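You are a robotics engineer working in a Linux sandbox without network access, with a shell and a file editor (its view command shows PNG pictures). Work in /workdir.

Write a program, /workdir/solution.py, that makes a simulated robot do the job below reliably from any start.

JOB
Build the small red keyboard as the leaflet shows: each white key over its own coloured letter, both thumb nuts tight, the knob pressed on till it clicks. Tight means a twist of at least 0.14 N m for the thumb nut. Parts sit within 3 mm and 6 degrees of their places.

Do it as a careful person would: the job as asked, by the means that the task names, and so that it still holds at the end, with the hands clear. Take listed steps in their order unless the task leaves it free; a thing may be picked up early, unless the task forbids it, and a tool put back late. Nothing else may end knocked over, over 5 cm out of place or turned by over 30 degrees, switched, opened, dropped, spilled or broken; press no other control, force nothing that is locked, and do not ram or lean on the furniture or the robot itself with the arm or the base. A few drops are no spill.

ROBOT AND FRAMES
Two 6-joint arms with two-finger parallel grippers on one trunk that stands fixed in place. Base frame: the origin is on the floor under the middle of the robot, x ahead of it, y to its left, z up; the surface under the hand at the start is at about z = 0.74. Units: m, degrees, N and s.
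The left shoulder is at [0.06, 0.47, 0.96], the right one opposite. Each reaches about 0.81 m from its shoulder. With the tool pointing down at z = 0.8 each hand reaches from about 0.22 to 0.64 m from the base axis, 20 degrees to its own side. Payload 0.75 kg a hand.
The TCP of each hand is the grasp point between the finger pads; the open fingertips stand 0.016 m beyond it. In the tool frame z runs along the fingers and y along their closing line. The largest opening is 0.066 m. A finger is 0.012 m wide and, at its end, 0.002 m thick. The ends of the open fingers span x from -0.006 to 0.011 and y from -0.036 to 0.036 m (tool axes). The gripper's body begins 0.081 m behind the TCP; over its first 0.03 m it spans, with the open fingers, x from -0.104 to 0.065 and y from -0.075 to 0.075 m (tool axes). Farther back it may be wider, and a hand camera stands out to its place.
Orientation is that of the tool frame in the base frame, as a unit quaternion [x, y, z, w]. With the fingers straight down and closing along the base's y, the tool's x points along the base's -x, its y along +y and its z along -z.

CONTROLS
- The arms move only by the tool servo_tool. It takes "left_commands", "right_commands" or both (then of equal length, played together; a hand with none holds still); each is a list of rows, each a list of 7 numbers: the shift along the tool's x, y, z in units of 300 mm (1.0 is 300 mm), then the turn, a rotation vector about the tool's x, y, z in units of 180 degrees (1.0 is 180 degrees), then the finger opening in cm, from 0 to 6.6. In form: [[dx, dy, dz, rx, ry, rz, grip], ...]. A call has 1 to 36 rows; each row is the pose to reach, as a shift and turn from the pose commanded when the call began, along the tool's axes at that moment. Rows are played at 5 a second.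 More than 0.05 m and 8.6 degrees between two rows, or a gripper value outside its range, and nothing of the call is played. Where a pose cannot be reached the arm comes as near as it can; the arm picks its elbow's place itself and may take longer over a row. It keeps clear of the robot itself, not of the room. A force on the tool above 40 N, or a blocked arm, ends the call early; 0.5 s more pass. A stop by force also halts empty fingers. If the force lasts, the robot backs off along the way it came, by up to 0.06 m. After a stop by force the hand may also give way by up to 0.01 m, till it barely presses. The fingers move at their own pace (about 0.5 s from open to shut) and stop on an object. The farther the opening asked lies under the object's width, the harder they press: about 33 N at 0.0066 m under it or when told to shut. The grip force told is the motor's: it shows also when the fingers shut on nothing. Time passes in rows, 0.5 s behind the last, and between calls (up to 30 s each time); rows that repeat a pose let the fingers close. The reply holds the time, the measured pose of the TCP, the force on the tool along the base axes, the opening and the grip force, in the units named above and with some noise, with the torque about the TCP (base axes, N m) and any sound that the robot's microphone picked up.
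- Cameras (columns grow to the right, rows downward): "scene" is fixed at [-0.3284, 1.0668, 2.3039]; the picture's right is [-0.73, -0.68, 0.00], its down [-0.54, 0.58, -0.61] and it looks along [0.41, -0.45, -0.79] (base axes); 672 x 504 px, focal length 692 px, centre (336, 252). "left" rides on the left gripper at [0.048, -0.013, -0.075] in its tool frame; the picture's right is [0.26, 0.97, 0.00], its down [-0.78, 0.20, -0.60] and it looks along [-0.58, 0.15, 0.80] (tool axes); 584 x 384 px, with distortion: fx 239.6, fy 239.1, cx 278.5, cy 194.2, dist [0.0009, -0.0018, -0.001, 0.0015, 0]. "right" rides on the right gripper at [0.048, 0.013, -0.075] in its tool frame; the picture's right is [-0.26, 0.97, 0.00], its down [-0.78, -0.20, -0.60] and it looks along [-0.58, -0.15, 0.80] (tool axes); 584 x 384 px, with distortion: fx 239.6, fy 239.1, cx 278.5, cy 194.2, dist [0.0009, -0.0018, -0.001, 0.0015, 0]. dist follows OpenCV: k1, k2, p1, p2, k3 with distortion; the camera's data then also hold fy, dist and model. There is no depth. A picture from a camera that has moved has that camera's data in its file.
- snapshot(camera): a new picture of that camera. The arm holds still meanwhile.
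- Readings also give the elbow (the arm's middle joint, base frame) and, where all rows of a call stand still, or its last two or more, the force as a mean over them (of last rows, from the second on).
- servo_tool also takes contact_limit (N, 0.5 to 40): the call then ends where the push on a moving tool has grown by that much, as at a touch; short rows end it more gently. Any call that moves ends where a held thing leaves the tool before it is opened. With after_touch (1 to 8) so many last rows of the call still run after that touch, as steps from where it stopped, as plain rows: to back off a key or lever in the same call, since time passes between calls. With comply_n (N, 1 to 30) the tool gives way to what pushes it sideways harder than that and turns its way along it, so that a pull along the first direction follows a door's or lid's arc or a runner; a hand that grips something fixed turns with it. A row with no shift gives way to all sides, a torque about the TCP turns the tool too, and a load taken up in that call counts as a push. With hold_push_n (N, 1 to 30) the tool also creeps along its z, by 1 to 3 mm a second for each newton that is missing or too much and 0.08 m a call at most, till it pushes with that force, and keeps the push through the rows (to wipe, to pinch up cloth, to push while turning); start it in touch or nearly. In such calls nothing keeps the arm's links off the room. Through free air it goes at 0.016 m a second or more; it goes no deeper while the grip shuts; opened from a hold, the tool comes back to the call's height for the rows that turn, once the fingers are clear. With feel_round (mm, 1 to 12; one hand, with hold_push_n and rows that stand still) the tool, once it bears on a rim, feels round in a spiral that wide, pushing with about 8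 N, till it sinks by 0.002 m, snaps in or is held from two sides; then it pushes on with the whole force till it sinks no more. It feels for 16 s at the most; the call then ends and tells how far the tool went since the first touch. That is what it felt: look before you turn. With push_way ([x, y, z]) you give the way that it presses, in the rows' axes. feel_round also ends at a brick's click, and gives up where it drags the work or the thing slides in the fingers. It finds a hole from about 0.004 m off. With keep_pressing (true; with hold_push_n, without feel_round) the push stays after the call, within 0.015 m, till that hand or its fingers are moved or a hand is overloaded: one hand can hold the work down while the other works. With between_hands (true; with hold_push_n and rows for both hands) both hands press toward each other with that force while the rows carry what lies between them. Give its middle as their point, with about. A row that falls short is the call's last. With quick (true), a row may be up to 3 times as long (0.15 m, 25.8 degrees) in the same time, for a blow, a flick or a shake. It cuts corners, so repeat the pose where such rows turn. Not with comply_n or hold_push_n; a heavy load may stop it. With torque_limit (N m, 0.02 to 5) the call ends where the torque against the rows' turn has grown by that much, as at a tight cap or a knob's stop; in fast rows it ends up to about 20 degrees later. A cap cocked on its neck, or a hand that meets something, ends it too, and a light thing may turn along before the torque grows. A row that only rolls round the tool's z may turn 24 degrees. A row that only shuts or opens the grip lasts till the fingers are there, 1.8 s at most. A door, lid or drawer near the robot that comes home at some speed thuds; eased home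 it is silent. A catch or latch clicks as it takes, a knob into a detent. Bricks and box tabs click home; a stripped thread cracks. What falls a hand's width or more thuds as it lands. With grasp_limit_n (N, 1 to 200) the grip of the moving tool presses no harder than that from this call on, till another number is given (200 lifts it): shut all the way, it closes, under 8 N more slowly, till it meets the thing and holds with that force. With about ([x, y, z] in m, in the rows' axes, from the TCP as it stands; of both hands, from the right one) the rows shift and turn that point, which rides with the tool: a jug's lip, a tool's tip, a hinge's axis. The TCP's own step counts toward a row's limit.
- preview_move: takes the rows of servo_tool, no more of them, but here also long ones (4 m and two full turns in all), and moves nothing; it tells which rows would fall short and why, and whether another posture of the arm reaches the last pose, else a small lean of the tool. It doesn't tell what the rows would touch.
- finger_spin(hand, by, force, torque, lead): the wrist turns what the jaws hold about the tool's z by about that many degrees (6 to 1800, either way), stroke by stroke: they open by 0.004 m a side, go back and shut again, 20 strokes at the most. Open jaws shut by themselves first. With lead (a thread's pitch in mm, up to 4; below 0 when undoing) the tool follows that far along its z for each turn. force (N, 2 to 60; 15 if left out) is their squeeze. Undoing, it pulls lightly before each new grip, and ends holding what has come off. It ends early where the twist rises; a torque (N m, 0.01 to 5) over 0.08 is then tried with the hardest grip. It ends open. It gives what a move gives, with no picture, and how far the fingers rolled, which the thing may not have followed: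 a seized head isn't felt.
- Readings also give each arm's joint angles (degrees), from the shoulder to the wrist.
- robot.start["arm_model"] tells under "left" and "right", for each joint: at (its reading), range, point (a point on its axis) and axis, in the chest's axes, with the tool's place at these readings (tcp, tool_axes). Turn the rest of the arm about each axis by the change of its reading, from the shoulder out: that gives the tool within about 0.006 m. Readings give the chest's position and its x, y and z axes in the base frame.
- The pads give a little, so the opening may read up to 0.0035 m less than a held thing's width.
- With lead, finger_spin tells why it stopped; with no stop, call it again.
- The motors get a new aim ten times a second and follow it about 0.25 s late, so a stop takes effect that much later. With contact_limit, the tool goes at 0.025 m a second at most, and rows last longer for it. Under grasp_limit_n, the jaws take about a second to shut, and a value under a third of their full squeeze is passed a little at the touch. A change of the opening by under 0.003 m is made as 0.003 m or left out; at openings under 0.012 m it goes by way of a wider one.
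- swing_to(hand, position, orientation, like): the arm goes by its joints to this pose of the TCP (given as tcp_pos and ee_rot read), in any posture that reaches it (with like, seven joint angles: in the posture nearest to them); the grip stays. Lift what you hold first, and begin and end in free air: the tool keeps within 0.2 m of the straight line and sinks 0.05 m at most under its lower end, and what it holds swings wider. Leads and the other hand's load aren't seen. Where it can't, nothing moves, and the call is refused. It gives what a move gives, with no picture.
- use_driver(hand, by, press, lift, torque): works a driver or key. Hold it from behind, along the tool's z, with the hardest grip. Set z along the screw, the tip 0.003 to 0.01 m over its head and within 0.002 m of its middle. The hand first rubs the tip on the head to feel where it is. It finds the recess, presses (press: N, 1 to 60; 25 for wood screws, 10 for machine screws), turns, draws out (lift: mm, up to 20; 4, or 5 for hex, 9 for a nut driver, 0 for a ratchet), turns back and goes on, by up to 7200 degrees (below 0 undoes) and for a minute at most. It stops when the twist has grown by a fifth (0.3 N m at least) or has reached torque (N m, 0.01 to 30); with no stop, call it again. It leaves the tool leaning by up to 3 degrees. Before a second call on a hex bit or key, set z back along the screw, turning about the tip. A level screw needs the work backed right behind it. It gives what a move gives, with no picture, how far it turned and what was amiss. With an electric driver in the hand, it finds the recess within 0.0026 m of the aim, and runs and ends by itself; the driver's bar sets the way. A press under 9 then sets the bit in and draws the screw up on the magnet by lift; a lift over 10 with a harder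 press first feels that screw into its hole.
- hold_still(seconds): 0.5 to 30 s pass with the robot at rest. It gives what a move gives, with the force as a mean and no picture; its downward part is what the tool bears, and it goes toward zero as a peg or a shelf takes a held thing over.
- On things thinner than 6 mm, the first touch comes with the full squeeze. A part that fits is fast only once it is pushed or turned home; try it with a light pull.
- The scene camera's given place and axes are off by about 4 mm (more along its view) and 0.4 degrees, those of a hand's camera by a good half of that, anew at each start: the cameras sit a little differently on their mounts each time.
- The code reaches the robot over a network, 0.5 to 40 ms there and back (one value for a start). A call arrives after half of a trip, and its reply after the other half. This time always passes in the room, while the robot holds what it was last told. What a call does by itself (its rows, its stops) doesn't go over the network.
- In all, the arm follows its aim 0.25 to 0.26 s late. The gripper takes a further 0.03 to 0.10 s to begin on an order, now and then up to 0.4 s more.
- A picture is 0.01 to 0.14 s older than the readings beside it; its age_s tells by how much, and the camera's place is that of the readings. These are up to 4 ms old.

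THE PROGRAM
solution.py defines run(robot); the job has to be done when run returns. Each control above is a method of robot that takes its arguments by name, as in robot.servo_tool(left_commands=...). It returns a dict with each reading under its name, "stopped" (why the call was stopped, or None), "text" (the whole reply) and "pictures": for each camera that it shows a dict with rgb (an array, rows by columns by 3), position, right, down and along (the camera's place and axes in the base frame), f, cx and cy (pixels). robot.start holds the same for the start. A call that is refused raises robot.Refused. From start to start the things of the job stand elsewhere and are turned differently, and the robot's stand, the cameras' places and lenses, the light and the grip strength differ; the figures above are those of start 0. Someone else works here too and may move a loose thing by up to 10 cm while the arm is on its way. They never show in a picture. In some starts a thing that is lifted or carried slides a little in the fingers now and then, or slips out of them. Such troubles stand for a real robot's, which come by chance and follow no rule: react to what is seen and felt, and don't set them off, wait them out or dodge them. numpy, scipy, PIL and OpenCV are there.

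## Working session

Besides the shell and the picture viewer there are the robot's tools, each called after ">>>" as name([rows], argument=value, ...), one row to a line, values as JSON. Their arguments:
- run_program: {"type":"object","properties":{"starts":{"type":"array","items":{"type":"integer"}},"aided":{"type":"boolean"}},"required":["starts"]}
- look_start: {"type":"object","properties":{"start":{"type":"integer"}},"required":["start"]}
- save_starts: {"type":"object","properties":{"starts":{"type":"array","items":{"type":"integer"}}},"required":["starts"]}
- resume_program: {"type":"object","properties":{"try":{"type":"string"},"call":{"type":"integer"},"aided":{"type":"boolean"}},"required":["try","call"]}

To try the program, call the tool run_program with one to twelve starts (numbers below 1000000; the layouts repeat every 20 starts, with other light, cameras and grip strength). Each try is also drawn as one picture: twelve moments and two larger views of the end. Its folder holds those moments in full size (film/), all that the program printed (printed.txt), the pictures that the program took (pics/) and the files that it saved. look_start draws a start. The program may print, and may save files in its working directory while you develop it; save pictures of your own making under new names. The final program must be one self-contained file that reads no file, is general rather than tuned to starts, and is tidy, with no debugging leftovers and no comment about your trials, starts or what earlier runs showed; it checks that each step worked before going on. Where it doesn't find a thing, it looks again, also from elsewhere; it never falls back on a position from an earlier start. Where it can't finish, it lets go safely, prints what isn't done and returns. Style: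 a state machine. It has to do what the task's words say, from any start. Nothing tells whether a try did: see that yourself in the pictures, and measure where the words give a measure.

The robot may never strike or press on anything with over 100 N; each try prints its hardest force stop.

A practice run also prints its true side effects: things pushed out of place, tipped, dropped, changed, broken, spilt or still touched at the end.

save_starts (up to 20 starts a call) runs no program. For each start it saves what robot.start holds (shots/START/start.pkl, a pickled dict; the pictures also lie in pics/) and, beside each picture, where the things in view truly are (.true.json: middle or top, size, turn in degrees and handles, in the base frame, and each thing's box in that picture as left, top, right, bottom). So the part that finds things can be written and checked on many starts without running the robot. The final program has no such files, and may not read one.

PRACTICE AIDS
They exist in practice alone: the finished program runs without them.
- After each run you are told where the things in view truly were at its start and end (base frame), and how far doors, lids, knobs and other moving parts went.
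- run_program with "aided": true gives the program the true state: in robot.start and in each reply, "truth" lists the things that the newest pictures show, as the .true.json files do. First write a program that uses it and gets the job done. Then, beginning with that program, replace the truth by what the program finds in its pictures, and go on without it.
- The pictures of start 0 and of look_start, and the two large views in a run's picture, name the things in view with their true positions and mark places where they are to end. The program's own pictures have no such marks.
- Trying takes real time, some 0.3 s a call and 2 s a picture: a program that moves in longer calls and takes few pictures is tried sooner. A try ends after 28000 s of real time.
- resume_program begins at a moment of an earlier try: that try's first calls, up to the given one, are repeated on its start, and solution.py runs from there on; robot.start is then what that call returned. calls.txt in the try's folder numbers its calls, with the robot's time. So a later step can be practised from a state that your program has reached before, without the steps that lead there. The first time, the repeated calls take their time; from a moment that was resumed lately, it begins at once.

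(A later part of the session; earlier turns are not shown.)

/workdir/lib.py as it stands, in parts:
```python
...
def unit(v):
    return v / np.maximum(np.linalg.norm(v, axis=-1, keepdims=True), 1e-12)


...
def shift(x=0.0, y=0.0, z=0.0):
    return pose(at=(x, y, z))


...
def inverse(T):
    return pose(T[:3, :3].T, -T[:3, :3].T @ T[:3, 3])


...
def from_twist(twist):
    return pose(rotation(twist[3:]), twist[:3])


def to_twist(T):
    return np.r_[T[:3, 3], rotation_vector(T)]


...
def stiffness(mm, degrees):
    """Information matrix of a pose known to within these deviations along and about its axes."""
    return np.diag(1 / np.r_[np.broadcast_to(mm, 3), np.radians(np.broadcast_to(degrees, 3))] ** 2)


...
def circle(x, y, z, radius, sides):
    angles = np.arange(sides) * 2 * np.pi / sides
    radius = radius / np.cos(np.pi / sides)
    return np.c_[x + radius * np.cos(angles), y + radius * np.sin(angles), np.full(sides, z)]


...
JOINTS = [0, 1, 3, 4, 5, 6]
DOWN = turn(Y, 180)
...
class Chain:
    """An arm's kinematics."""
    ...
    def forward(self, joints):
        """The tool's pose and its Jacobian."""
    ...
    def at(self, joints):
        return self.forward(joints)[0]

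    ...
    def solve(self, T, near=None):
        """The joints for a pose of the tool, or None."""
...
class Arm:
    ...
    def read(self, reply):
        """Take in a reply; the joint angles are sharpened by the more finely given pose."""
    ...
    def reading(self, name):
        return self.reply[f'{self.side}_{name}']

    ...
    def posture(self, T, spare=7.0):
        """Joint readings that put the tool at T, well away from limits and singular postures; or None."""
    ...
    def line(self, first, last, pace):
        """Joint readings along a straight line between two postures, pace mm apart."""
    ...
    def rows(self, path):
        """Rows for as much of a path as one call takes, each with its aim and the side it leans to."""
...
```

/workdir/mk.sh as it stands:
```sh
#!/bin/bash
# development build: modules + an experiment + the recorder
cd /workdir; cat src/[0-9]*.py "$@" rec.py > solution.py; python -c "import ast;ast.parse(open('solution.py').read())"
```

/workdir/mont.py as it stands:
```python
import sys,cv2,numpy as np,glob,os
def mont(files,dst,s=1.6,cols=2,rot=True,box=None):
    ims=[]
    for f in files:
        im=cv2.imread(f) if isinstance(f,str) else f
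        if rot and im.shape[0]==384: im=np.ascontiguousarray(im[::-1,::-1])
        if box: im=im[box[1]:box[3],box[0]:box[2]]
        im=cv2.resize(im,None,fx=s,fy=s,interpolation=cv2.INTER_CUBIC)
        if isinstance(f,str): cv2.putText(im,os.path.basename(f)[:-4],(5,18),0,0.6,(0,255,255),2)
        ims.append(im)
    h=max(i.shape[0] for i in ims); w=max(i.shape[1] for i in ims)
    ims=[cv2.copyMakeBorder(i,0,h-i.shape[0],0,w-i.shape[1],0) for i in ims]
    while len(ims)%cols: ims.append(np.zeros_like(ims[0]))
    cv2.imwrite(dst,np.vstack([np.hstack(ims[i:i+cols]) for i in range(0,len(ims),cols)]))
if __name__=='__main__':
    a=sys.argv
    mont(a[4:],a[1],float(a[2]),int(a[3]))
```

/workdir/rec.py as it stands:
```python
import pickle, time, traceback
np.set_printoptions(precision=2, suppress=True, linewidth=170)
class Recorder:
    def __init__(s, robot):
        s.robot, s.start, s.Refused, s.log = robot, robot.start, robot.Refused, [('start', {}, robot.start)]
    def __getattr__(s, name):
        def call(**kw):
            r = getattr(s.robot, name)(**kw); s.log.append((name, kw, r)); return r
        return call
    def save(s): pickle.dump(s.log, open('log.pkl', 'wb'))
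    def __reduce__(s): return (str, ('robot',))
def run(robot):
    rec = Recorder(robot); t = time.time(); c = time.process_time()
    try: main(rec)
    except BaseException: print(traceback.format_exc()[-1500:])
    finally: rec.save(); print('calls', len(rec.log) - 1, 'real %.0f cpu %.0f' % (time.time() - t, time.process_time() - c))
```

```bash
cd /workdir; cat > x_id.py <<'EOF'
def main(robot):
    L = Arm(robot, 'left'); out = []
    def raw(qs, tag, hold=1):
        o = inverse(L.chain.at(L.aim)); rows = []
        for q in qs:
            t = to_twist(o @ L.chain.at(q)); rows.append([*map(float, t[:3] / 300), *map(float, t[3:] / np.pi), 6.6])
        L.read(robot.servo_tool(left_commands=rows + rows[-1:] * hold)); L.aim = qs[-1].copy()
        out.append((tag, L.aim, L.joints, L.reply['time_s'], np.array(L.reading('joint angles'))[JOINTS]))
    q0 = L.posture(shift(380, 260, 860) @ DOWN)
    raw(L.line(L.aim, q0, 30), 'big')
    for s in (0.5, 0.5, 1, 2, 5, 10):
        L.read(robot.hold_still(seconds=s)); out.append(('creep', L.aim, L.joints, L.reply['time_s'], np.array(L.reading('joint angles'))[JOINTS]))
    for a in np.r_[np.arange(1, 7), np.arange(5, -7, -1), np.arange(-5, 7), np.arange(5, -1, -1)] * 0.15:
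        raw([q0 + np.radians(a)], 'sweep')
    rng = np.random.default_rng(0)
    for k in range(12):
        q = q0 + np.radians(rng.normal(0, 0.6, 6))
        raw([q + np.radians(a) for a in 0.8 * np.linspace(1, 0, 9).repeat(2) * (-1) ** np.arange(9).repeat(2)], 'dither')
    for k in range(10):
        raw(list(np.linspace(L.aim, q0 + np.radians(3) * (-1) ** k, 2 + 3 * (k // 2))[1:]), 'step')
    pickle.dump((q0, out), open('data.pkl', 'wb'))
EOF
./mk.sh x_id.py
```

```text
(no output)
```

>>> run_program(starts=[10,16], aided=true)

```text
start 10: the program ran to its end; ended at 109 s after 56 calls; force stops 0; side effects: none; picture: runs/007_start10/film.png
truly, at the start (base frame, m): small keyboard case middle [0.413, 0.28, 0.77], turned -90.0 degrees; piano key middle [0.413, 0.621, 0.756], turned -82.0 degrees; piano key middle [0.432, -0.007, 0.756], turned -92.0 degrees; piano key middle [0.436, 0.458, 0.756], turned -82.0 degrees; piano key middle [0.49, -0.164, 0.756], turned -98.0 degrees; piano key middle [0.402, 0.702, 0.756], turned -82.0 degrees; piano key middle [0.481, 0.094, 0.756], turned 88.0 degrees; piano key middle [0.425, 0.539, 0.756], turned -82.0 degrees; wide piano key middle [0.43, -0.056, 0.756], turned -92.0 degrees; piano key middle [0.407, 0.661, 0.762], turned -82.0 degrees; piano key middle [0.419, 0.58, 0.762], turned -82.0 degrees; piano key middle [0.43, 0.499, 0.762], turned -82.0 degrees; piano key middle [0.317, -0.097, 0.762], turned 29.0 degrees; piano key middle [0.429, -0.105, 0.762], turned -92.0 degrees; key rail middle [0.309, 0.564, 0.753], turned -82.0 degrees; thumb nut middle [0.304, 0.054, 0.752], turned -98.0 degrees
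truly, at the end (base frame, m): small keyboard case middle [0.413, 0.28, 0.77], turned -90.0 degrees; piano key middle [0.413, 0.621, 0.756], turned -82.0 degrees; piano key middle [0.432, -0.007, 0.756], turned -92.0 degrees; piano key middle [0.436, 0.458, 0.756], turned -82.0 degrees; piano key middle [0.49, -0.164, 0.756], turned -98.0 degrees; piano key middle [0.402, 0.702, 0.756], turned -82.0 degrees; piano key middle [0.481, 0.094, 0.756], turned 88.0 degrees; piano key middle [0.425, 0.539, 0.756], turned -82.0 degrees; wide piano key middle [0.43, -0.056, 0.756], turned -92.0 degrees; piano key middle [0.407, 0.661, 0.762], turned -82.0 degrees; piano key middle [0.419, 0.58, 0.762], turned -82.0 degrees; piano key middle [0.43, 0.499, 0.762], turned -82.0 degrees; piano key middle [0.317, -0.097, 0.762], turned 29.0 degrees; piano key middle [0.429, -0.105, 0.762], turned -92.0 degrees; key rail middle [0.309, 0.564, 0.753], turned -82.0 degrees; thumb nut middle [0.304, 0.054, 0.752], turned -98.0 degrees
Traceback (most recent call last):
  File "solution.py", line 782, in run
    try: main(rec)
         ~~~~^^^^^
  File "solution.py", line 767, in main
    raw(list(np.linspace(L.aim, q0 + np.radians(3) * (-1) ** k, 2 + 3 * (k // 2))[1:]), 'step')
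    ~~~^^^^^^^^^^^^^^^^^^^^^^^^^^^^^^^^^^^^^^^^^^^^^^^^^^^^^^^^^^^^^^^^^^^^^^^^^^^^^^^^^^^^^^^^
  File "solution.py", line 754, in raw
    L.read(robot.servo_tool(left_commands=rows + rows[-1:] * hold)); L.aim = qs[-1].copy()
           ~~~~~~~~~~~~~~~~^^^^^^^^^^^^^^^^^^^^^^^^^^^^^^^^^^^^^^^
  File "solution.py", line 776, in call
    r = getattr(s.robot, name)(**kw); s.log.append((name, kw, r)); return r
Refused: row 1 steps farther than a row can; nothing moved

calls 55 real 64 cpu 0

start 16: the program ran to its end; ended at 109 s after 56 calls; force stops 0; side effects: none; picture: runs/007_start16/film.png
truly, at the start (base frame, m): small keyboard case middle [0.43, 0.284, 0.77], turned -87.0 degrees; piano key middle [0.476, 0.623, 0.756], turned -92.0 degrees; piano key middle [0.469, 0.013, 0.756], turned -89.0 degrees; piano key middle [0.469, 0.459, 0.756], turned -92.0 degrees; piano key middle [0.455, -0.16, 0.756], turned 64.0 degrees; piano key middle [0.469, 0.736, 0.755], turned 69.0 degrees; piano key middle [0.467, 0.112, 0.756], turned -89.0 degrees; piano key middle [0.472, 0.541, 0.756], turned -92.0 degrees; wide piano key middle [0.47, -0.036, 0.756], turned -89.0 degrees; piano key middle [0.477, 0.664, 0.762], turned -92.0 degrees; piano key middle [0.474, 0.582, 0.762], turned -92.0 degrees; piano key middle [0.471, 0.5, 0.762], turned -92.0 degrees; piano key middle [0.527, 0.06, 0.762], turned -101.0 degrees; piano key middle [0.472, -0.085, 0.762], turned -89.0 degrees; key rail middle [0.352, 0.643, 0.753], turned -90.0 degrees; thumb nut middle [0.369, 0.12, 0.752], turned -71.0 degrees
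truly, at the end (base frame, m): small keyboard case middle [0.43, 0.284, 0.77], turned -87.0 degrees; piano key middle [0.476, 0.623, 0.756], turned -92.0 degrees; piano key middle [0.469, 0.013, 0.756], turned -89.0 degrees; piano key middle [0.469, 0.459, 0.756], turned -92.0 degrees; piano key middle [0.455, -0.16, 0.756], turned 64.0 degrees; piano key middle [0.469, 0.736, 0.755], turned 69.0 degrees; piano key middle [0.467, 0.112, 0.756], turned -89.0 degrees; piano key middle [0.472, 0.541, 0.756], turned -92.0 degrees; wide piano key middle [0.47, -0.036, 0.756], turned -89.0 degrees; piano key middle [0.477, 0.664, 0.762], turned -92.0 degrees; piano key middle [0.474, 0.582, 0.762], turned -92.0 degrees; piano key middle [0.471, 0.5, 0.762], turned -92.0 degrees; piano key middle [0.527, 0.06, 0.762], turned -101.0 degrees; piano key middle [0.472, -0.085, 0.762], turned -89.0 degrees; key rail middle [0.352, 0.643, 0.753], turned -90.0 degrees; thumb nut middle [0.369, 0.12, 0.752], turned -71.0 degrees
Traceback (most recent call last):
  File "solution.py", line 782, in run
    try: main(rec)
         ~~~~^^^^^
  File "solution.py", line 767, in main
    raw(list(np.linspace(L.aim, q0 + np.radians(3) * (-1) ** k, 2 + 3 * (k // 2))[1:]), 'step')
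    ~~~^^^^^^^^^^^^^^^^^^^^^^^^^^^^^^^^^^^^^^^^^^^^^^^^^^^^^^^^^^^^^^^^^^^^^^^^^^^^^^^^^^^^^^^^
  File "solution.py", line 754, in raw
    L.read(robot.servo_tool(left_commands=rows + rows[-1:] * hold)); L.aim = qs[-1].copy()
           ~~~~~~~~~~~~~~~~^^^^^^^^^^^^^^^^^^^^^^^^^^^^^^^^^^^^^^^
  File "solution.py", line 776, in call
    r = getattr(s.robot, name)(**kw); s.log.append((name, kw, r)); return r
Refused: row 1 steps farther than a row can; nothing moved

calls 55 real 62 cpu 0
```

```bash
cd /workdir; cat > t_id.py <<'EOF'
from dev import *
W=300; im=np.full((W*2,W*6,3),255,np.uint8)
for r,f in enumerate(sorted(glob.glob('runs/007_*/data.pkl'))):
    q0,out=pickle.load(open(f,'rb')); print(f)
    for tag in ('big','creep','dither','step'):
        e=np.degrees([o[2]-o[1] for o in out if o[0]==tag])
        if tag=='dither': print(tag,e.mean(0),e.std(0))
        elif r==0 or tag!='step': print(tag,e)
    s=[o for o in out if o[0]=='sweep']
    for j in range(6):
        P=lambda a,b:(int(W*j+W/2+a*120),int(W*r+W/2-b*120))
        cv2.line(im,P(-1,-1),P(1,1),(200,200,200)); cv2.line(im,P(-1,0),P(1,0),(200,200,200)); cv2.line(im,P(0,-1),P(0,1),(200,200,200))
        pts=[P(np.degrees(o[1][j]-q0[j]),np.degrees(o[2][j]-q0[j])) for o in s]
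        for k in range(len(pts)-1): c=(0,0,255) if pts[k+1][0]>pts[k][0] else (255,0,0); cv2.line(im,pts[k],pts[k+1],c,1,cv2.LINE_AA); cv2.circle(im,pts[k+1],2,c,-1)
cv2.imwrite('v/a.png',im)
EOF
python t_id.py
```

```text
(no output)
```

View /workdir/v/a.png

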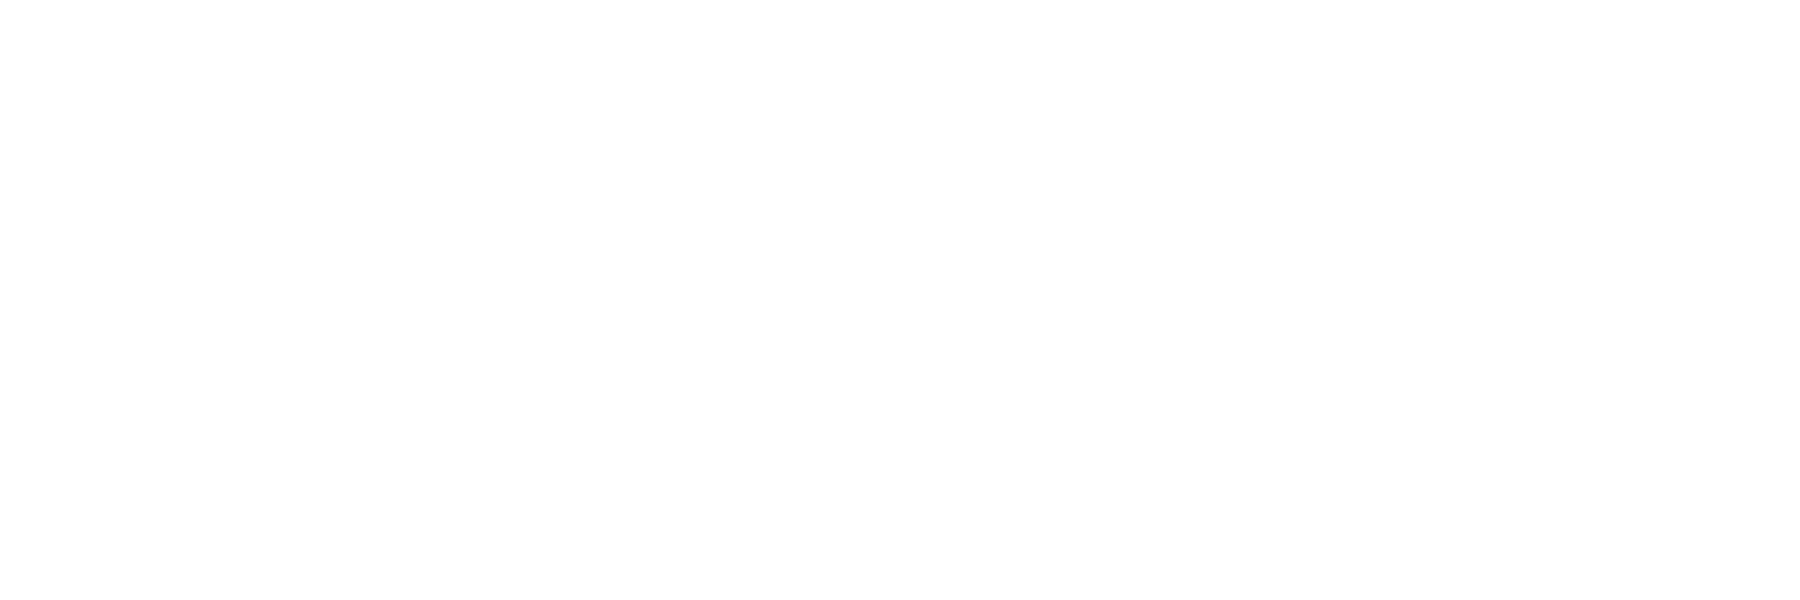

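```bash
cd /workdir; cat > t_id.py <<'EOF'
from dev import *
class Rb: pass
W=300; im=np.full((W*2,W*6,3),255,np.uint8)
for r,f in enumerate(sorted(glob.glob('runs/007_*/log.pkl'))):
    log=pickle.load(open(f,'rb')); rb=Rb(); rb.start=log[0][2]; L=Arm(rb,'left'); q0=L.posture(shift(380,260,860)@DOWN); out=[]
    for i,(name,kw,rep) in enumerate(log[1:]):
        if name=='servo_tool':
            row=np.array(kw['left_commands'][-1]); L.aim=L.chain.solve(L.chain.at(L.aim)@from_twist(np.r_[row[:3]*300,row[3:6]*np.pi]),L.aim)
        L.read(rep); out.append(('creep' if i<7 else 'sweep' if i<43 else 'dither',L.aim,L.joints))
    for tag in ('creep','dither'):
        e=np.degrees([o[2]-o[1] for o in out if o[0]==tag])
        if tag=='dither': print(tag,e.mean(0),e.std(0))
        else: print(tag,e)
    s=[o for o in out if o[0]=='sweep']
    for j in range(6):
        P=lambda a,b:(int(W*j+W/2+a*120),int(W*r+W/2-b*120))
        cv2.line(im,P(-1,-1),P(1,1),(200,200,200)); cv2.line(im,P(-1,0),P(1,0),(200,200,200)); cv2.line(im,P(0,-1),P(0,1),(200,200,200))
        pts=[P(np.degrees(o[1][j]-q0[j]),np.degrees(o[2][j]-q0[j])) for o in s]
        for k in range(len(pts)-1): c=(0,0,255) if pts[k+1][0]>pts[k][0] else (255,0,0); cv2.line(im,pts[k],pts[k+1],c,1,cv2.LINE_AA); cv2.circle(im,pts[k+1],2,c,-1)
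cv2.imwrite('v/a.png',im)
EOF
python t_id.py
```

```text
creep [[ 0.16 -0.66 -0.63  0.19  0.6   0.09]
 [ 0.17 -0.61 -0.62  0.17  0.62  0.06]
 [ 0.16 -0.6  -0.6   0.18  0.62  0.08]
 [ 0.13 -0.63 -0.51  0.18  0.54  0.1 ]
 [ 0.12 -0.6  -0.45  0.18  0.54  0.11]
 [ 0.12 -0.53 -0.39  0.17  0.55  0.09]
 [ 0.12 -0.49 -0.26  0.17  0.52  0.09]]
dither [-0.05 -0.07 -0.12  0.08  0.28  0.05] [0.07 0.08 0.07 0.13 0.15 0.11]
creep [[ 0.21 -0.51 -0.53  0.08  0.24  0.08]
 [ 0.19 -0.5  -0.5   0.08  0.24  0.08]
 [ 0.2  -0.46 -0.49  0.06  0.26  0.05]
 [ 0.18 -0.45 -0.45  0.06  0.26  0.05]
 [ 0.14 -0.43 -0.41  0.09  0.25  0.08]
 [ 0.12 -0.41 -0.33  0.08  0.24  0.07]
 [ 0.08 -0.34 -0.19  0.08  0.17  0.09]]
dither [ 0.03 -0.03 -0.16 -0.    0.13  0.09] [0.08 0.07 0.06 0.11 0.16 0.09]
```

View /workdir/v/a.png

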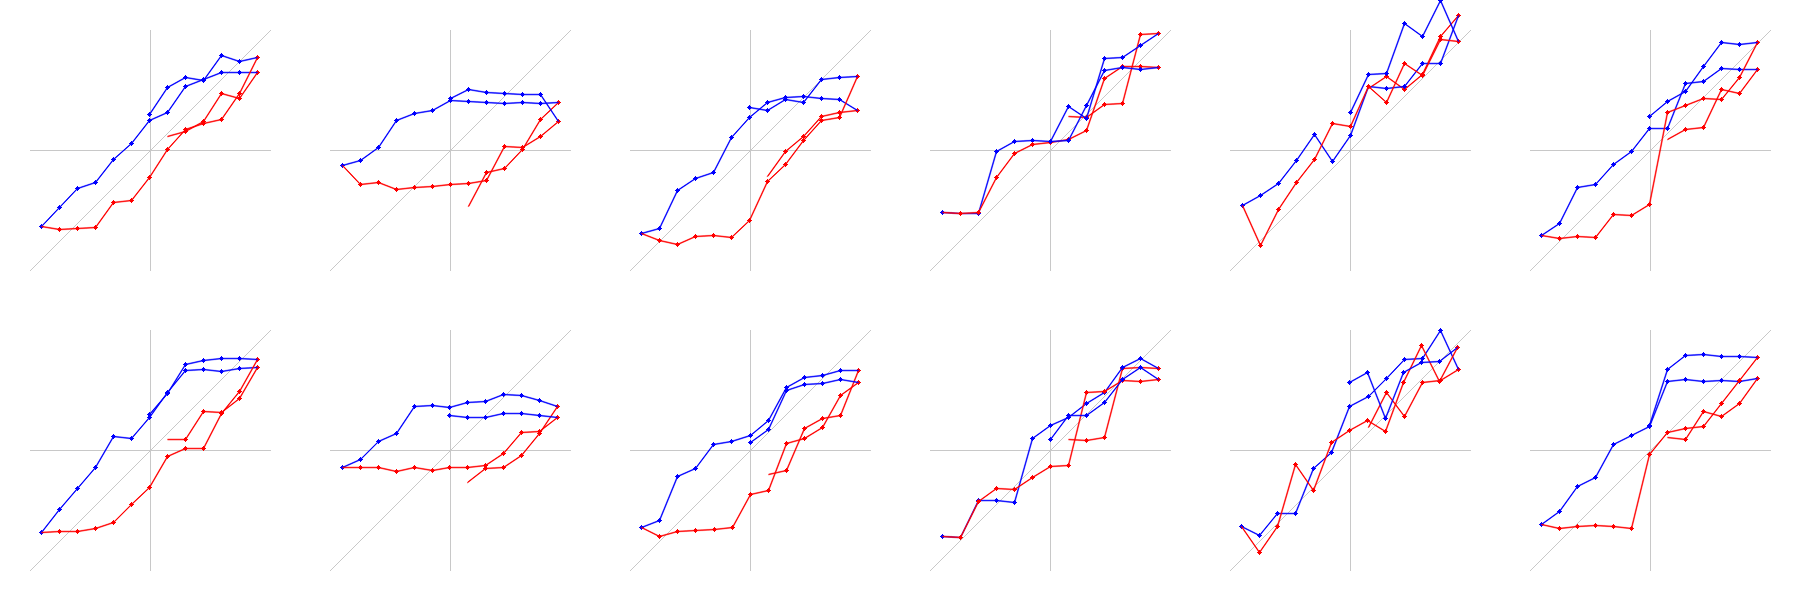

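```bash
cd /workdir; python - <<'EOF'
s=open('t_id.py').read()
s=s.replace("cv2.imwrite('v/a.png',im)\n","")
open('t_id.py','w').write(s)
EOF
python t_id.py | sed -n 9,35p
```

```text
0.15 [-0.04 -0.62 -0.37  0.13  0.36 -0.06] [-1.73 -1.3  -5.74  0.43 -0.47 -0.04]  [-0.01, -0.14, 0.04]
0.30 [-0.14 -0.49 -0.32 -0.03  0.31 -0.13] [-2.03 -0.14 -4.61  0.26 -0.42  0.01]  [-0.03, -0.06, -0.07]
0.45 [-0.21 -0.61 -0.34 -0.07  0.05 -0.26] [-3.36 -0.35 -5.51  0.45 -0.77  0.09]  [0.09, 0.07, -0.11]
0.60 [-0.13 -0.59 -0.32 -0.21  0.03 -0.1 ] [-3.21 -0.48 -5.34  0.36 -0.83  0.1 ]  [0.02, -0.01, -0.08]
0.75 [-0.32 -0.49 -0.43  0.21  0.19 -0.28] [-3.21 -0.46 -5.18  0.57 -0.5  -0.15]  [-0.05, -0.06, 0.0]
0.90 [-0.25 -0.51 -0.57  0.07  0.22 -0.23] [-3.83 -0.97 -5.87  0.55 -0.67 -0.05]  [-0.02, -0.04, -0.08]
0.75 [-0.1  -0.36 -0.33  0.12 -0.03 -0.08] [-2.46 -1.35 -3.83  0.49 -0.54 -0.08]  [-0.02, 0.04, -0.03]
0.60 [ 0.04 -0.2  -0.17  0.17  0.12  0.08] [-0.37 -1.23 -2.08  0.26 -0.13 -0.13]  [0.03, 0.12, 0.03]
0.45 [ 0.14 -0.07 -0.    0.31  0.08  0.12] [ 1.15 -1.42 -0.44  0.2   0.15 -0.16]  [0.09, 0.1, 0.05]
0.30 [ 0.23  0.1   0.14 -0.04  0.21  0.26] [ 2.29 -0.17  1.25 -0.28  0.35 -0.  ]  [0.03, 0.08, -0.04]
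0.15 [0.16 0.25 0.25 0.22 0.38 0.03] [ 3.74  0.47  2.7  -0.34  0.83  0.01]  [0.1, 0.02, 0.05]
-0.00 [0.25 0.42 0.27 0.07 0.12 0.18] [ 3.45  0.04  3.9  -0.39  0.7   0.02]  [0.12, 0.11, 0.08]
-0.15 [0.2  0.48 0.25 0.23 0.06 0.14] [ 3.39 -0.21  4.27 -0.28  0.77 -0.07]  [0.06, 0.09, 0.12]
-0.30 [0.22 0.6  0.11 0.37 0.43 0.18] [ 4.16 -0.33  4.46 -0.37  1.12 -0.17]  [-0.05, -0.05, 0.1]
-0.45 [0.18 0.69 0.21 0.44 0.36 0.16] [ 4.68  0.03  5.5  -0.38  1.26 -0.23]  [-0.08, -0.05, 0.09]
-0.60 [0.28 0.62 0.26 0.07 0.32 0.29] [ 4.49  0.37  5.21 -0.59  1.04 -0.05]  [0.08, 0.02, 0.09]
-0.75 [0.27 0.66 0.09 0.22 0.37 0.14] [ 4.03 -0.46  4.83 -0.44  1.05  0.01]  [-0.01, 0.1, 0.1]
-0.90 [0.26 0.77 0.2  0.38 0.44 0.19] [ 5.26 -0.17  5.97 -0.48  1.36 -0.14]  [0.03, 0.11, 0.1]
-0.75 [ 0.09  0.46 -0.    0.22 -0.05  0.01] [ 1.25 -0.68  3.11 -0.07  0.45 -0.04]  [-0.05, -0.07, 0.05]
-0.60 [-0.05  0.33 -0.19  0.08  0.1  -0.12] [-0.28 -0.02  1.45 -0.08  0.24  0.02]  [0.01, -0.07, -0.06]
-0.45 [-0.2   0.12 -0.27  0.22  0.18 -0.28] [-1.15  0.12 -0.29  0.13  0.12 -0.04]  [-0.02, -0.11, 0.0]
-0.30 [-0.14 -0.01 -0.41  0.27  0.22 -0.24] [-1.73 -0.9  -1.84  0.29 -0.06 -0.05]  [-0.01, -0.08, 0.06]
-0.15 [-0.27 -0.15 -0.58  0.2   0.37 -0.4 ] [-2.97 -0.43 -3.5   0.33 -0.22  0.01]  [0.0, -0.11, -0.1]
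-0.00 [-0.23 -0.29 -0.58  0.07  0.2  -0.45] [-3.74 -0.85 -4.45  0.41 -0.54  0.19]  [-0.03, -0.14, -0.08]
0.15 [-0.14 -0.43 -0.42 -0.07  0.38  0.17] [-2.37 -0.21 -4.68  0.21 -0.42 -0.27]  [-0.12, -0.13, -0.05]
0.30 [-0.13 -0.56 -0.42 -0.14  0.1   0.07] [-3.4  -0.83 -5.53  0.4  -0.79 -0.11]  [0.08, 0.07, -0.11]
[   7.51   -0.7     5.45   -0.82    2.46   -0.48 6600.  ]
```

```bash
cd /workdir; cat > x_id.py <<'EOF'
def main(robot):
    L = Arm(robot, 'left'); out = []
    def raw(qs, tag, hold=1):
        o = inverse(L.chain.at(L.aim)); rows = []
        for q in qs:
            t = to_twist(o @ L.chain.at(q)); rows.append([*map(float, t[:3] / 300), *map(float, t[3:] / np.pi), 6.6])
        L.read(robot.servo_tool(left_commands=rows + rows[-1:] * hold)); L.aim = qs[-1].copy()
        out.append((tag, L.aim, L.joints, L.reply['time_s']))
    Q = lambda z: L.posture(shift(380, 260, z) @ DOWN)
    try:
        raw(L.line(L.aim, Q(900), 30), 'big')
        for k in range(5): raw([L.aim], 'zero')
        for step, n in ((2, 1), (2, 6), (5, 2), (5, 10), (10, 3), (10, 12)):
            for rep in range(1 + (step > 5)):
                raw(L.line(L.aim, Q(905), 20), 'up'); raw(L.line(L.aim, Q(880), 10), 'pre')
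                for k in range(1, 9 if step < 10 else 6): raw(list(np.linspace(L.aim, Q(880 - k * step), n + 1)[1:]), (step, n))
        for k in range(5): raw([L.aim], 'zero')
        for k in range(8): raw(list(np.linspace(L.aim, L.aim + np.radians([0, 0.25, 0, 0, 0, 0]), 4)[1:]), 'shoulder')
    finally: pickle.dump(out, open('data.pkl', 'wb'))
EOF
./mk.sh x_id.py
cat > t_id.py <<'EOF'
from dev import *
class Rb: pass
for f in sorted(glob.glob('runs/008_*/data.pkl')):
    out=pickle.load(open(f,'rb')); rb=Rb(); rb.start=pickle.load(open(f.replace('data','log'),'rb'))[0][2]; ch=Chain(rb.start,'left')
    rad=unit(np.array([320,-210,0.])); B=np.array([rad,np.cross(Z,rad),Z])
    for tag in dict.fromkeys(o[0] for o in out):
        e=np.degrees([o[2]-o[1] for o in out if o[0]==tag]); c=np.array([B@(ch.at(o[2])-ch.at(o[1]))[:3,3] for o in out if o[0]==tag])
        if tag in('zero','shoulder'): print(tag,np.degrees(np.diff([o[2] for o in out if o[0]==tag],axis=0))[:4].ravel())
        elif tag!='big': print(tag,e.mean(0),e.std(0),'cart',c.mean(0),c.std(0))
EOF
```

```text
(no output)
```

>>> run_program(starts=[10], aided=true)

```text
start 10: the program ran to its end; ended at 141 s after 87 calls; force stops 0; side effects: none; picture: runs/008_start10/film.png
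truly, at the start (base frame, m): small keyboard case middle [0.413, 0.28, 0.77], turned -90.0 degrees; piano key middle [0.413, 0.621, 0.756], turned -82.0 degrees; piano key middle [0.432, -0.007, 0.756], turned -92.0 degrees; piano key middle [0.436, 0.458, 0.756], turned -82.0 degrees; piano key middle [0.49, -0.164, 0.756], turned -98.0 degrees; piano key middle [0.402, 0.702, 0.756], turned -82.0 degrees; piano key middle [0.481, 0.094, 0.756], turned 88.0 degrees; piano key middle [0.425, 0.539, 0.756], turned -82.0 degrees; wide piano key middle [0.43, -0.056, 0.756], turned -92.0 degrees; piano key middle [0.407, 0.661, 0.762], turned -82.0 degrees; piano key middle [0.419, 0.58, 0.762], turned -82.0 degrees; piano key middle [0.43, 0.499, 0.762], turned -82.0 degrees; piano key middle [0.317, -0.097, 0.762], turned 29.0 degrees; piano key middle [0.429, -0.105, 0.762], turned -92.0 degrees; key rail middle [0.309, 0.564, 0.753], turned -82.0 degrees; thumb nut middle [0.304, 0.054, 0.752], turned -98.0 degrees
truly, at the end (base frame, m): small keyboard case middle [0.413, 0.28, 0.77], turned -90.0 degrees; piano key middle [0.413, 0.621, 0.756], turned -82.0 degrees; piano key middle [0.432, -0.007, 0.756], turned -92.0 degrees; piano key middle [0.436, 0.458, 0.756], turned -82.0 degrees; piano key middle [0.49, -0.164, 0.756], turned -98.0 degrees; piano key middle [0.402, 0.702, 0.756], turned -82.0 degrees; piano key middle [0.481, 0.094, 0.756], turned 88.0 degrees; piano key middle [0.425, 0.539, 0.756], turned -82.0 degrees; wide piano key middle [0.43, -0.056, 0.756], turned -92.0 degrees; piano key middle [0.407, 0.661, 0.762], turned -82.0 degrees; piano key middle [0.419, 0.58, 0.762], turned -82.0 degrees; piano key middle [0.43, 0.499, 0.762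], turned -82.0 degrees; piano key middle [0.317, -0.097, 0.762], turned 29.0 degrees; piano key middle [0.429, -0.105, 0.762], turned -92.0 degrees; key rail middle [0.309, 0.564, 0.753], turned -82.0 degrees; thumb nut middle [0.304, 0.054, 0.752], turned -98.0 degrees
calls 87 real 109 cpu 0
```

```bash
cd /workdir; python t_id.py
```

```text
zero [-0.01  0.02  0.01  0.02  0.01  0.04 -0.    0.    0.02  0.   -0.   -0.   -0.03  0.01  0.02 -0.01 -0.01 -0.01 -0.01  0.01  0.02  0.   -0.    0.01]
up [ 0.14  0.54  0.45 -0.03 -0.1   0.18] [0.07 0.24 0.21 0.03 0.07 0.07] cart [-2.86 -0.87 -5.63] [1.24 0.4  2.28]
pre [ 0.11 -0.62 -0.33 -0.03  0.16  0.19] [0.07 0.05 0.07 0.03 0.07 0.05] cart [ 2.34 -0.67  5.62] [0.31 0.38 0.39]
(2, 1) [ 0.24 -0.53 -0.45 -0.1   0.17  0.28] [0.03 0.07 0.07 0.04 0.07 0.01] cart [ 3.02 -1.3   5.5 ] [0.25 0.08 0.3 ]
(2, 6) [ 0.16 -0.56 -0.4  -0.03  0.15  0.26] [0.02 0.05 0.03 0.01 0.07 0.03] cart [ 2.83 -0.99  5.52] [0.19 0.13 0.31]
(5, 2) [ 0.11 -0.55 -0.41 -0.03  0.16  0.19] [0.01 0.08 0.06 0.01 0.05 0.01] cart [ 3.08 -0.66  5.46] [0.44 0.11 0.48]
(5, 10) [ 0.05 -0.57 -0.41 -0.03  0.18  0.18] [0.02 0.05 0.03 0.01 0.05 0.01] cart [ 3.05 -0.28  5.59] [0.16 0.11 0.26]
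(10, 3) [ 0.06 -0.59 -0.4  -0.02  0.18  0.18] [0.01 0.06 0.06 0.01 0.06 0.01] cart [ 3.11 -0.31  5.66] [0.29 0.1  0.28]
(10, 12) [ 0.04 -0.54 -0.42 -0.01  0.21  0.12] [0.01 0.06 0.06 0.01 0.06 0.01] cart [ 3.04 -0.25  5.38] [0.5  0.06 0.38]
shoulder [ 0.    0.36  0.02  0.01  0.27  0.01  0.03  0.29  0.03  0.11 -0.1  -0.   -0.05  0.31  0.01  0.1   0.01  0.01  0.    0.05 -0.03 -0.02  0.02 -0.03]
```

```bash
cd /workdir; cat > t_cal.py <<'EOF'
from dev import *
class Rb: pass
def grav(ch,q):
    T,J=ch.forward(q); com=T[:3,3]-120*T[:3,2]-10*T[:3,0]
    return np.array([-(J[:3,j]+np.cross(J[3:,j],com-T[:3,3]))[2] for j in range(6)])
for n in (10,13,16):
    log=pickle.load(open(f'runs/006_start{n}/log.pkl','rb')); rb=Rb(); rb.start=log[0][2]
    D,E,case,cal=pickle.load(open(f'runs/006_start{n}/data.pkl','rb')); a=Arm(rb,'left'); case[2,3]=740
    S=[(d[3],d[4][0],d[4][1]) for d in D if d[0]=='cal' and d[1]=='left' and d[4]]
    roots=[np.linalg.cholesky(np.linalg.inv(np.linalg.inv(i)+np.linalg.inv(stiffness(.15,.05)))).T for _,_,i in S]
    G=[grav(a.chain,q+cal['left'][0]) for q,_,_ in S]
    if n==10: print(np.sqrt(np.diag(np.linalg.inv(S[0][2])))*[1,1,1,57,57,57])
    for mode in ('plain','mount','grav','sign','scale','harm'):
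        def res(x,raw=False):
            out=[]
            for (q,seen,_),root,g in zip(S,roots,G):
                dq=x[:6]+{'grav':x[18:24]*g/100,'sign':x[18:24]*np.tanh(g/2),'scale':x[18:24]*(q-S[0][0]),'harm':x[18:24]*np.sin(q)+x[24:30]*np.cos(q)}.get(mode,0)
                e=to_twist(inverse(a.chain.at(q+dq)@a.told_mount@from_twist(x[6:12])@seen)@case@from_twist(x[12:18])); out.append(e*[1,1,1,57,57,57] if raw else root@e)
            if raw: return np.array(out)
            return np.r_[np.ravel(out),x[:6]/np.radians([.7,.7,1,3,3,4]),x[6:9]/2,x[9:12]/np.radians(3 if mode=='mount' else .25),x[12:18]/[50,50,1,.0005,.0005,.2],x[18:]/np.radians(1)]
        s=least_squares(res,np.zeros(30),x_scale='jac'); x=s.x
        print(n,mode,'%.0f'%s.cost,np.sqrt((res(x,True)**2).mean(0)),np.degrees(x[:6]),x[6:9],np.degrees(x[9:12]),np.degrees(x[18:24]) if mode not in('plain','mount') else '')
EOF
python t_cal.py
```

```text
[0.07 0.07 0.16 0.13 0.17 0.04]
10 plain 40 [0.17 0.12 0.19 0.22 0.1  0.11] [ 0.01 -0.15  0.27  5.36 -1.49  1.66] [ 0.5  -1.3   2.08] [-0.11 -0.27 -0.22] 
10 mount 39 [0.17 0.12 0.19 0.22 0.1  0.11] [ 0.01 -0.15  0.26  5.36 -1.48  1.06] [ 0.01 -1.31  2.07] [-0.11  0.09 -0.7 ] 
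10 grav 39 [0.17 0.12 0.19 0.22 0.1  0.11] [ 0.01 -0.36  0.39  5.36 -1.47  1.65] [ 0.51 -1.    1.63] [-0.1  -0.26 -0.21] [-0.    0.03 -0.02 -0.07 -0.11  0.04]
10 sign 37 [0.17 0.11 0.2  0.22 0.11 0.1 ] [ 0.01 -0.04  0.12  5.37 -1.48  1.65] [ 0.51 -1.03  1.67] [-0.09 -0.27 -0.22] [-0.   -0.09  0.12 -0.02 -0.02  0.33]
10 scale 36 [0.17 0.1  0.18 0.22 0.11 0.11] [ 0.01 -0.31  0.4   5.37 -1.5   1.64] [ 0.49 -1.03  1.73] [-0.1  -0.27 -0.21] [-0.06  0.14  0.04 -0.04  0.1  -0.02]
10 harm 35 [0.17 0.11 0.18 0.22 0.1  0.1 ] [ 0.01 -0.32  0.46  5.22 -1.5   1.65] [ 0.51 -1.04  1.73] [-0.1  -0.27 -0.22] [-0.06  0.14 -0.04 -0.06  0.03 -0.07]
13 plain 44 [0.13 0.16 0.22 0.12 0.14 0.12] [-0.01  0.2  -0.41 -4.3  -1.54  1.02] [ 1.39  1.88 -0.45] [-0.26 -0.06 -0.07] 
13 mount 43 [0.13 0.16 0.22 0.13 0.14 0.12] [-0.01  0.21 -0.41 -4.3  -1.53  0.  ] [ 0.55  1.86 -0.47] [-0.27  0.55 -0.89] 
13 grav 43 [0.12 0.16 0.21 0.12 0.14 0.11] [-0.01  0.11 -0.31 -4.29 -1.55  1.01] [ 1.39  2.08 -0.75] [-0.26 -0.06 -0.07] [-0.    0.01 -0.01 -0.04 -0.14 -0.01]
13 sign 42 [0.13 0.16 0.2  0.12 0.13 0.12] [-0.02  0.06 -0.16 -4.28 -1.59  1.02] [ 1.35  1.87 -0.47] [-0.27 -0.06 -0.07] [ 0.    0.12 -0.16  0.01 -0.02 -0.06]
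13 scale 38 [0.12 0.14 0.22 0.12 0.13 0.09] [-0.01  0.27 -0.43 -4.28 -1.58  0.99] [ 1.39  2.13 -0.74] [-0.26 -0.06 -0.08] [-0.18 -0.    0.05 -0.1   0.1  -0.04]
13 harm 36 [0.11 0.13 0.2  0.12 0.13 0.09] [-0.01  0.1  -0.39 -2.89 -1.42  1.  ] [ 1.4   1.94 -0.52] [-0.26 -0.07 -0.08] [-0.26  0.06  0.05 -0.47 -0.13 -0.07]
16 plain 50 [0.12 0.16 0.23 0.19 0.11 0.1 ] [-0.02  0.23 -0.24 -4.71  1.23 -4.35] [-0.13  0.57 -1.29] [-0.39  0.03  0.05] 
16 mount 49 [0.12 0.16 0.23 0.19 0.11 0.1 ] [-0.02  0.23 -0.24 -4.71  1.23 -3.52] [ 0.58  0.56 -1.29] [-0.39 -0.46  0.71] 
16 grav 49 [0.13 0.16 0.23 0.19 0.1  0.1 ] [-0.    0.25 -0.24 -4.71  1.25 -4.35] [-0.12  0.88 -1.71] [-0.38  0.03  0.05] [ 0.   -0.   -0.02 -0.18 -0.09  0.01]
16 sign 49 [0.12 0.16 0.23 0.19 0.11 0.1 ] [ 0.    0.08 -0.15 -4.71  1.26 -4.35] [-0.11  0.76 -1.56] [-0.38  0.03  0.05] [ 0.    0.17 -0.15 -0.02 -0.01  0.07]
16 scale 48 [0.1  0.17 0.23 0.19 0.11 0.09] [ 0.    0.27 -0.26 -4.7   1.21 -4.36] [-0.13  0.82 -1.6 ] [-0.39  0.03  0.05] [-0.08  0.02  0.05  0.03  0.09 -0.03]
16 harm 45 [0.1  0.15 0.23 0.18 0.1  0.09] [-0.01  0.06 -0.27 -4.58  1.54 -4.33] [-0.12  0.8  -1.57] [-0.38  0.03  0.04] [ 0.16  0.09  0.07 -0.   -0.27 -0.07]
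```

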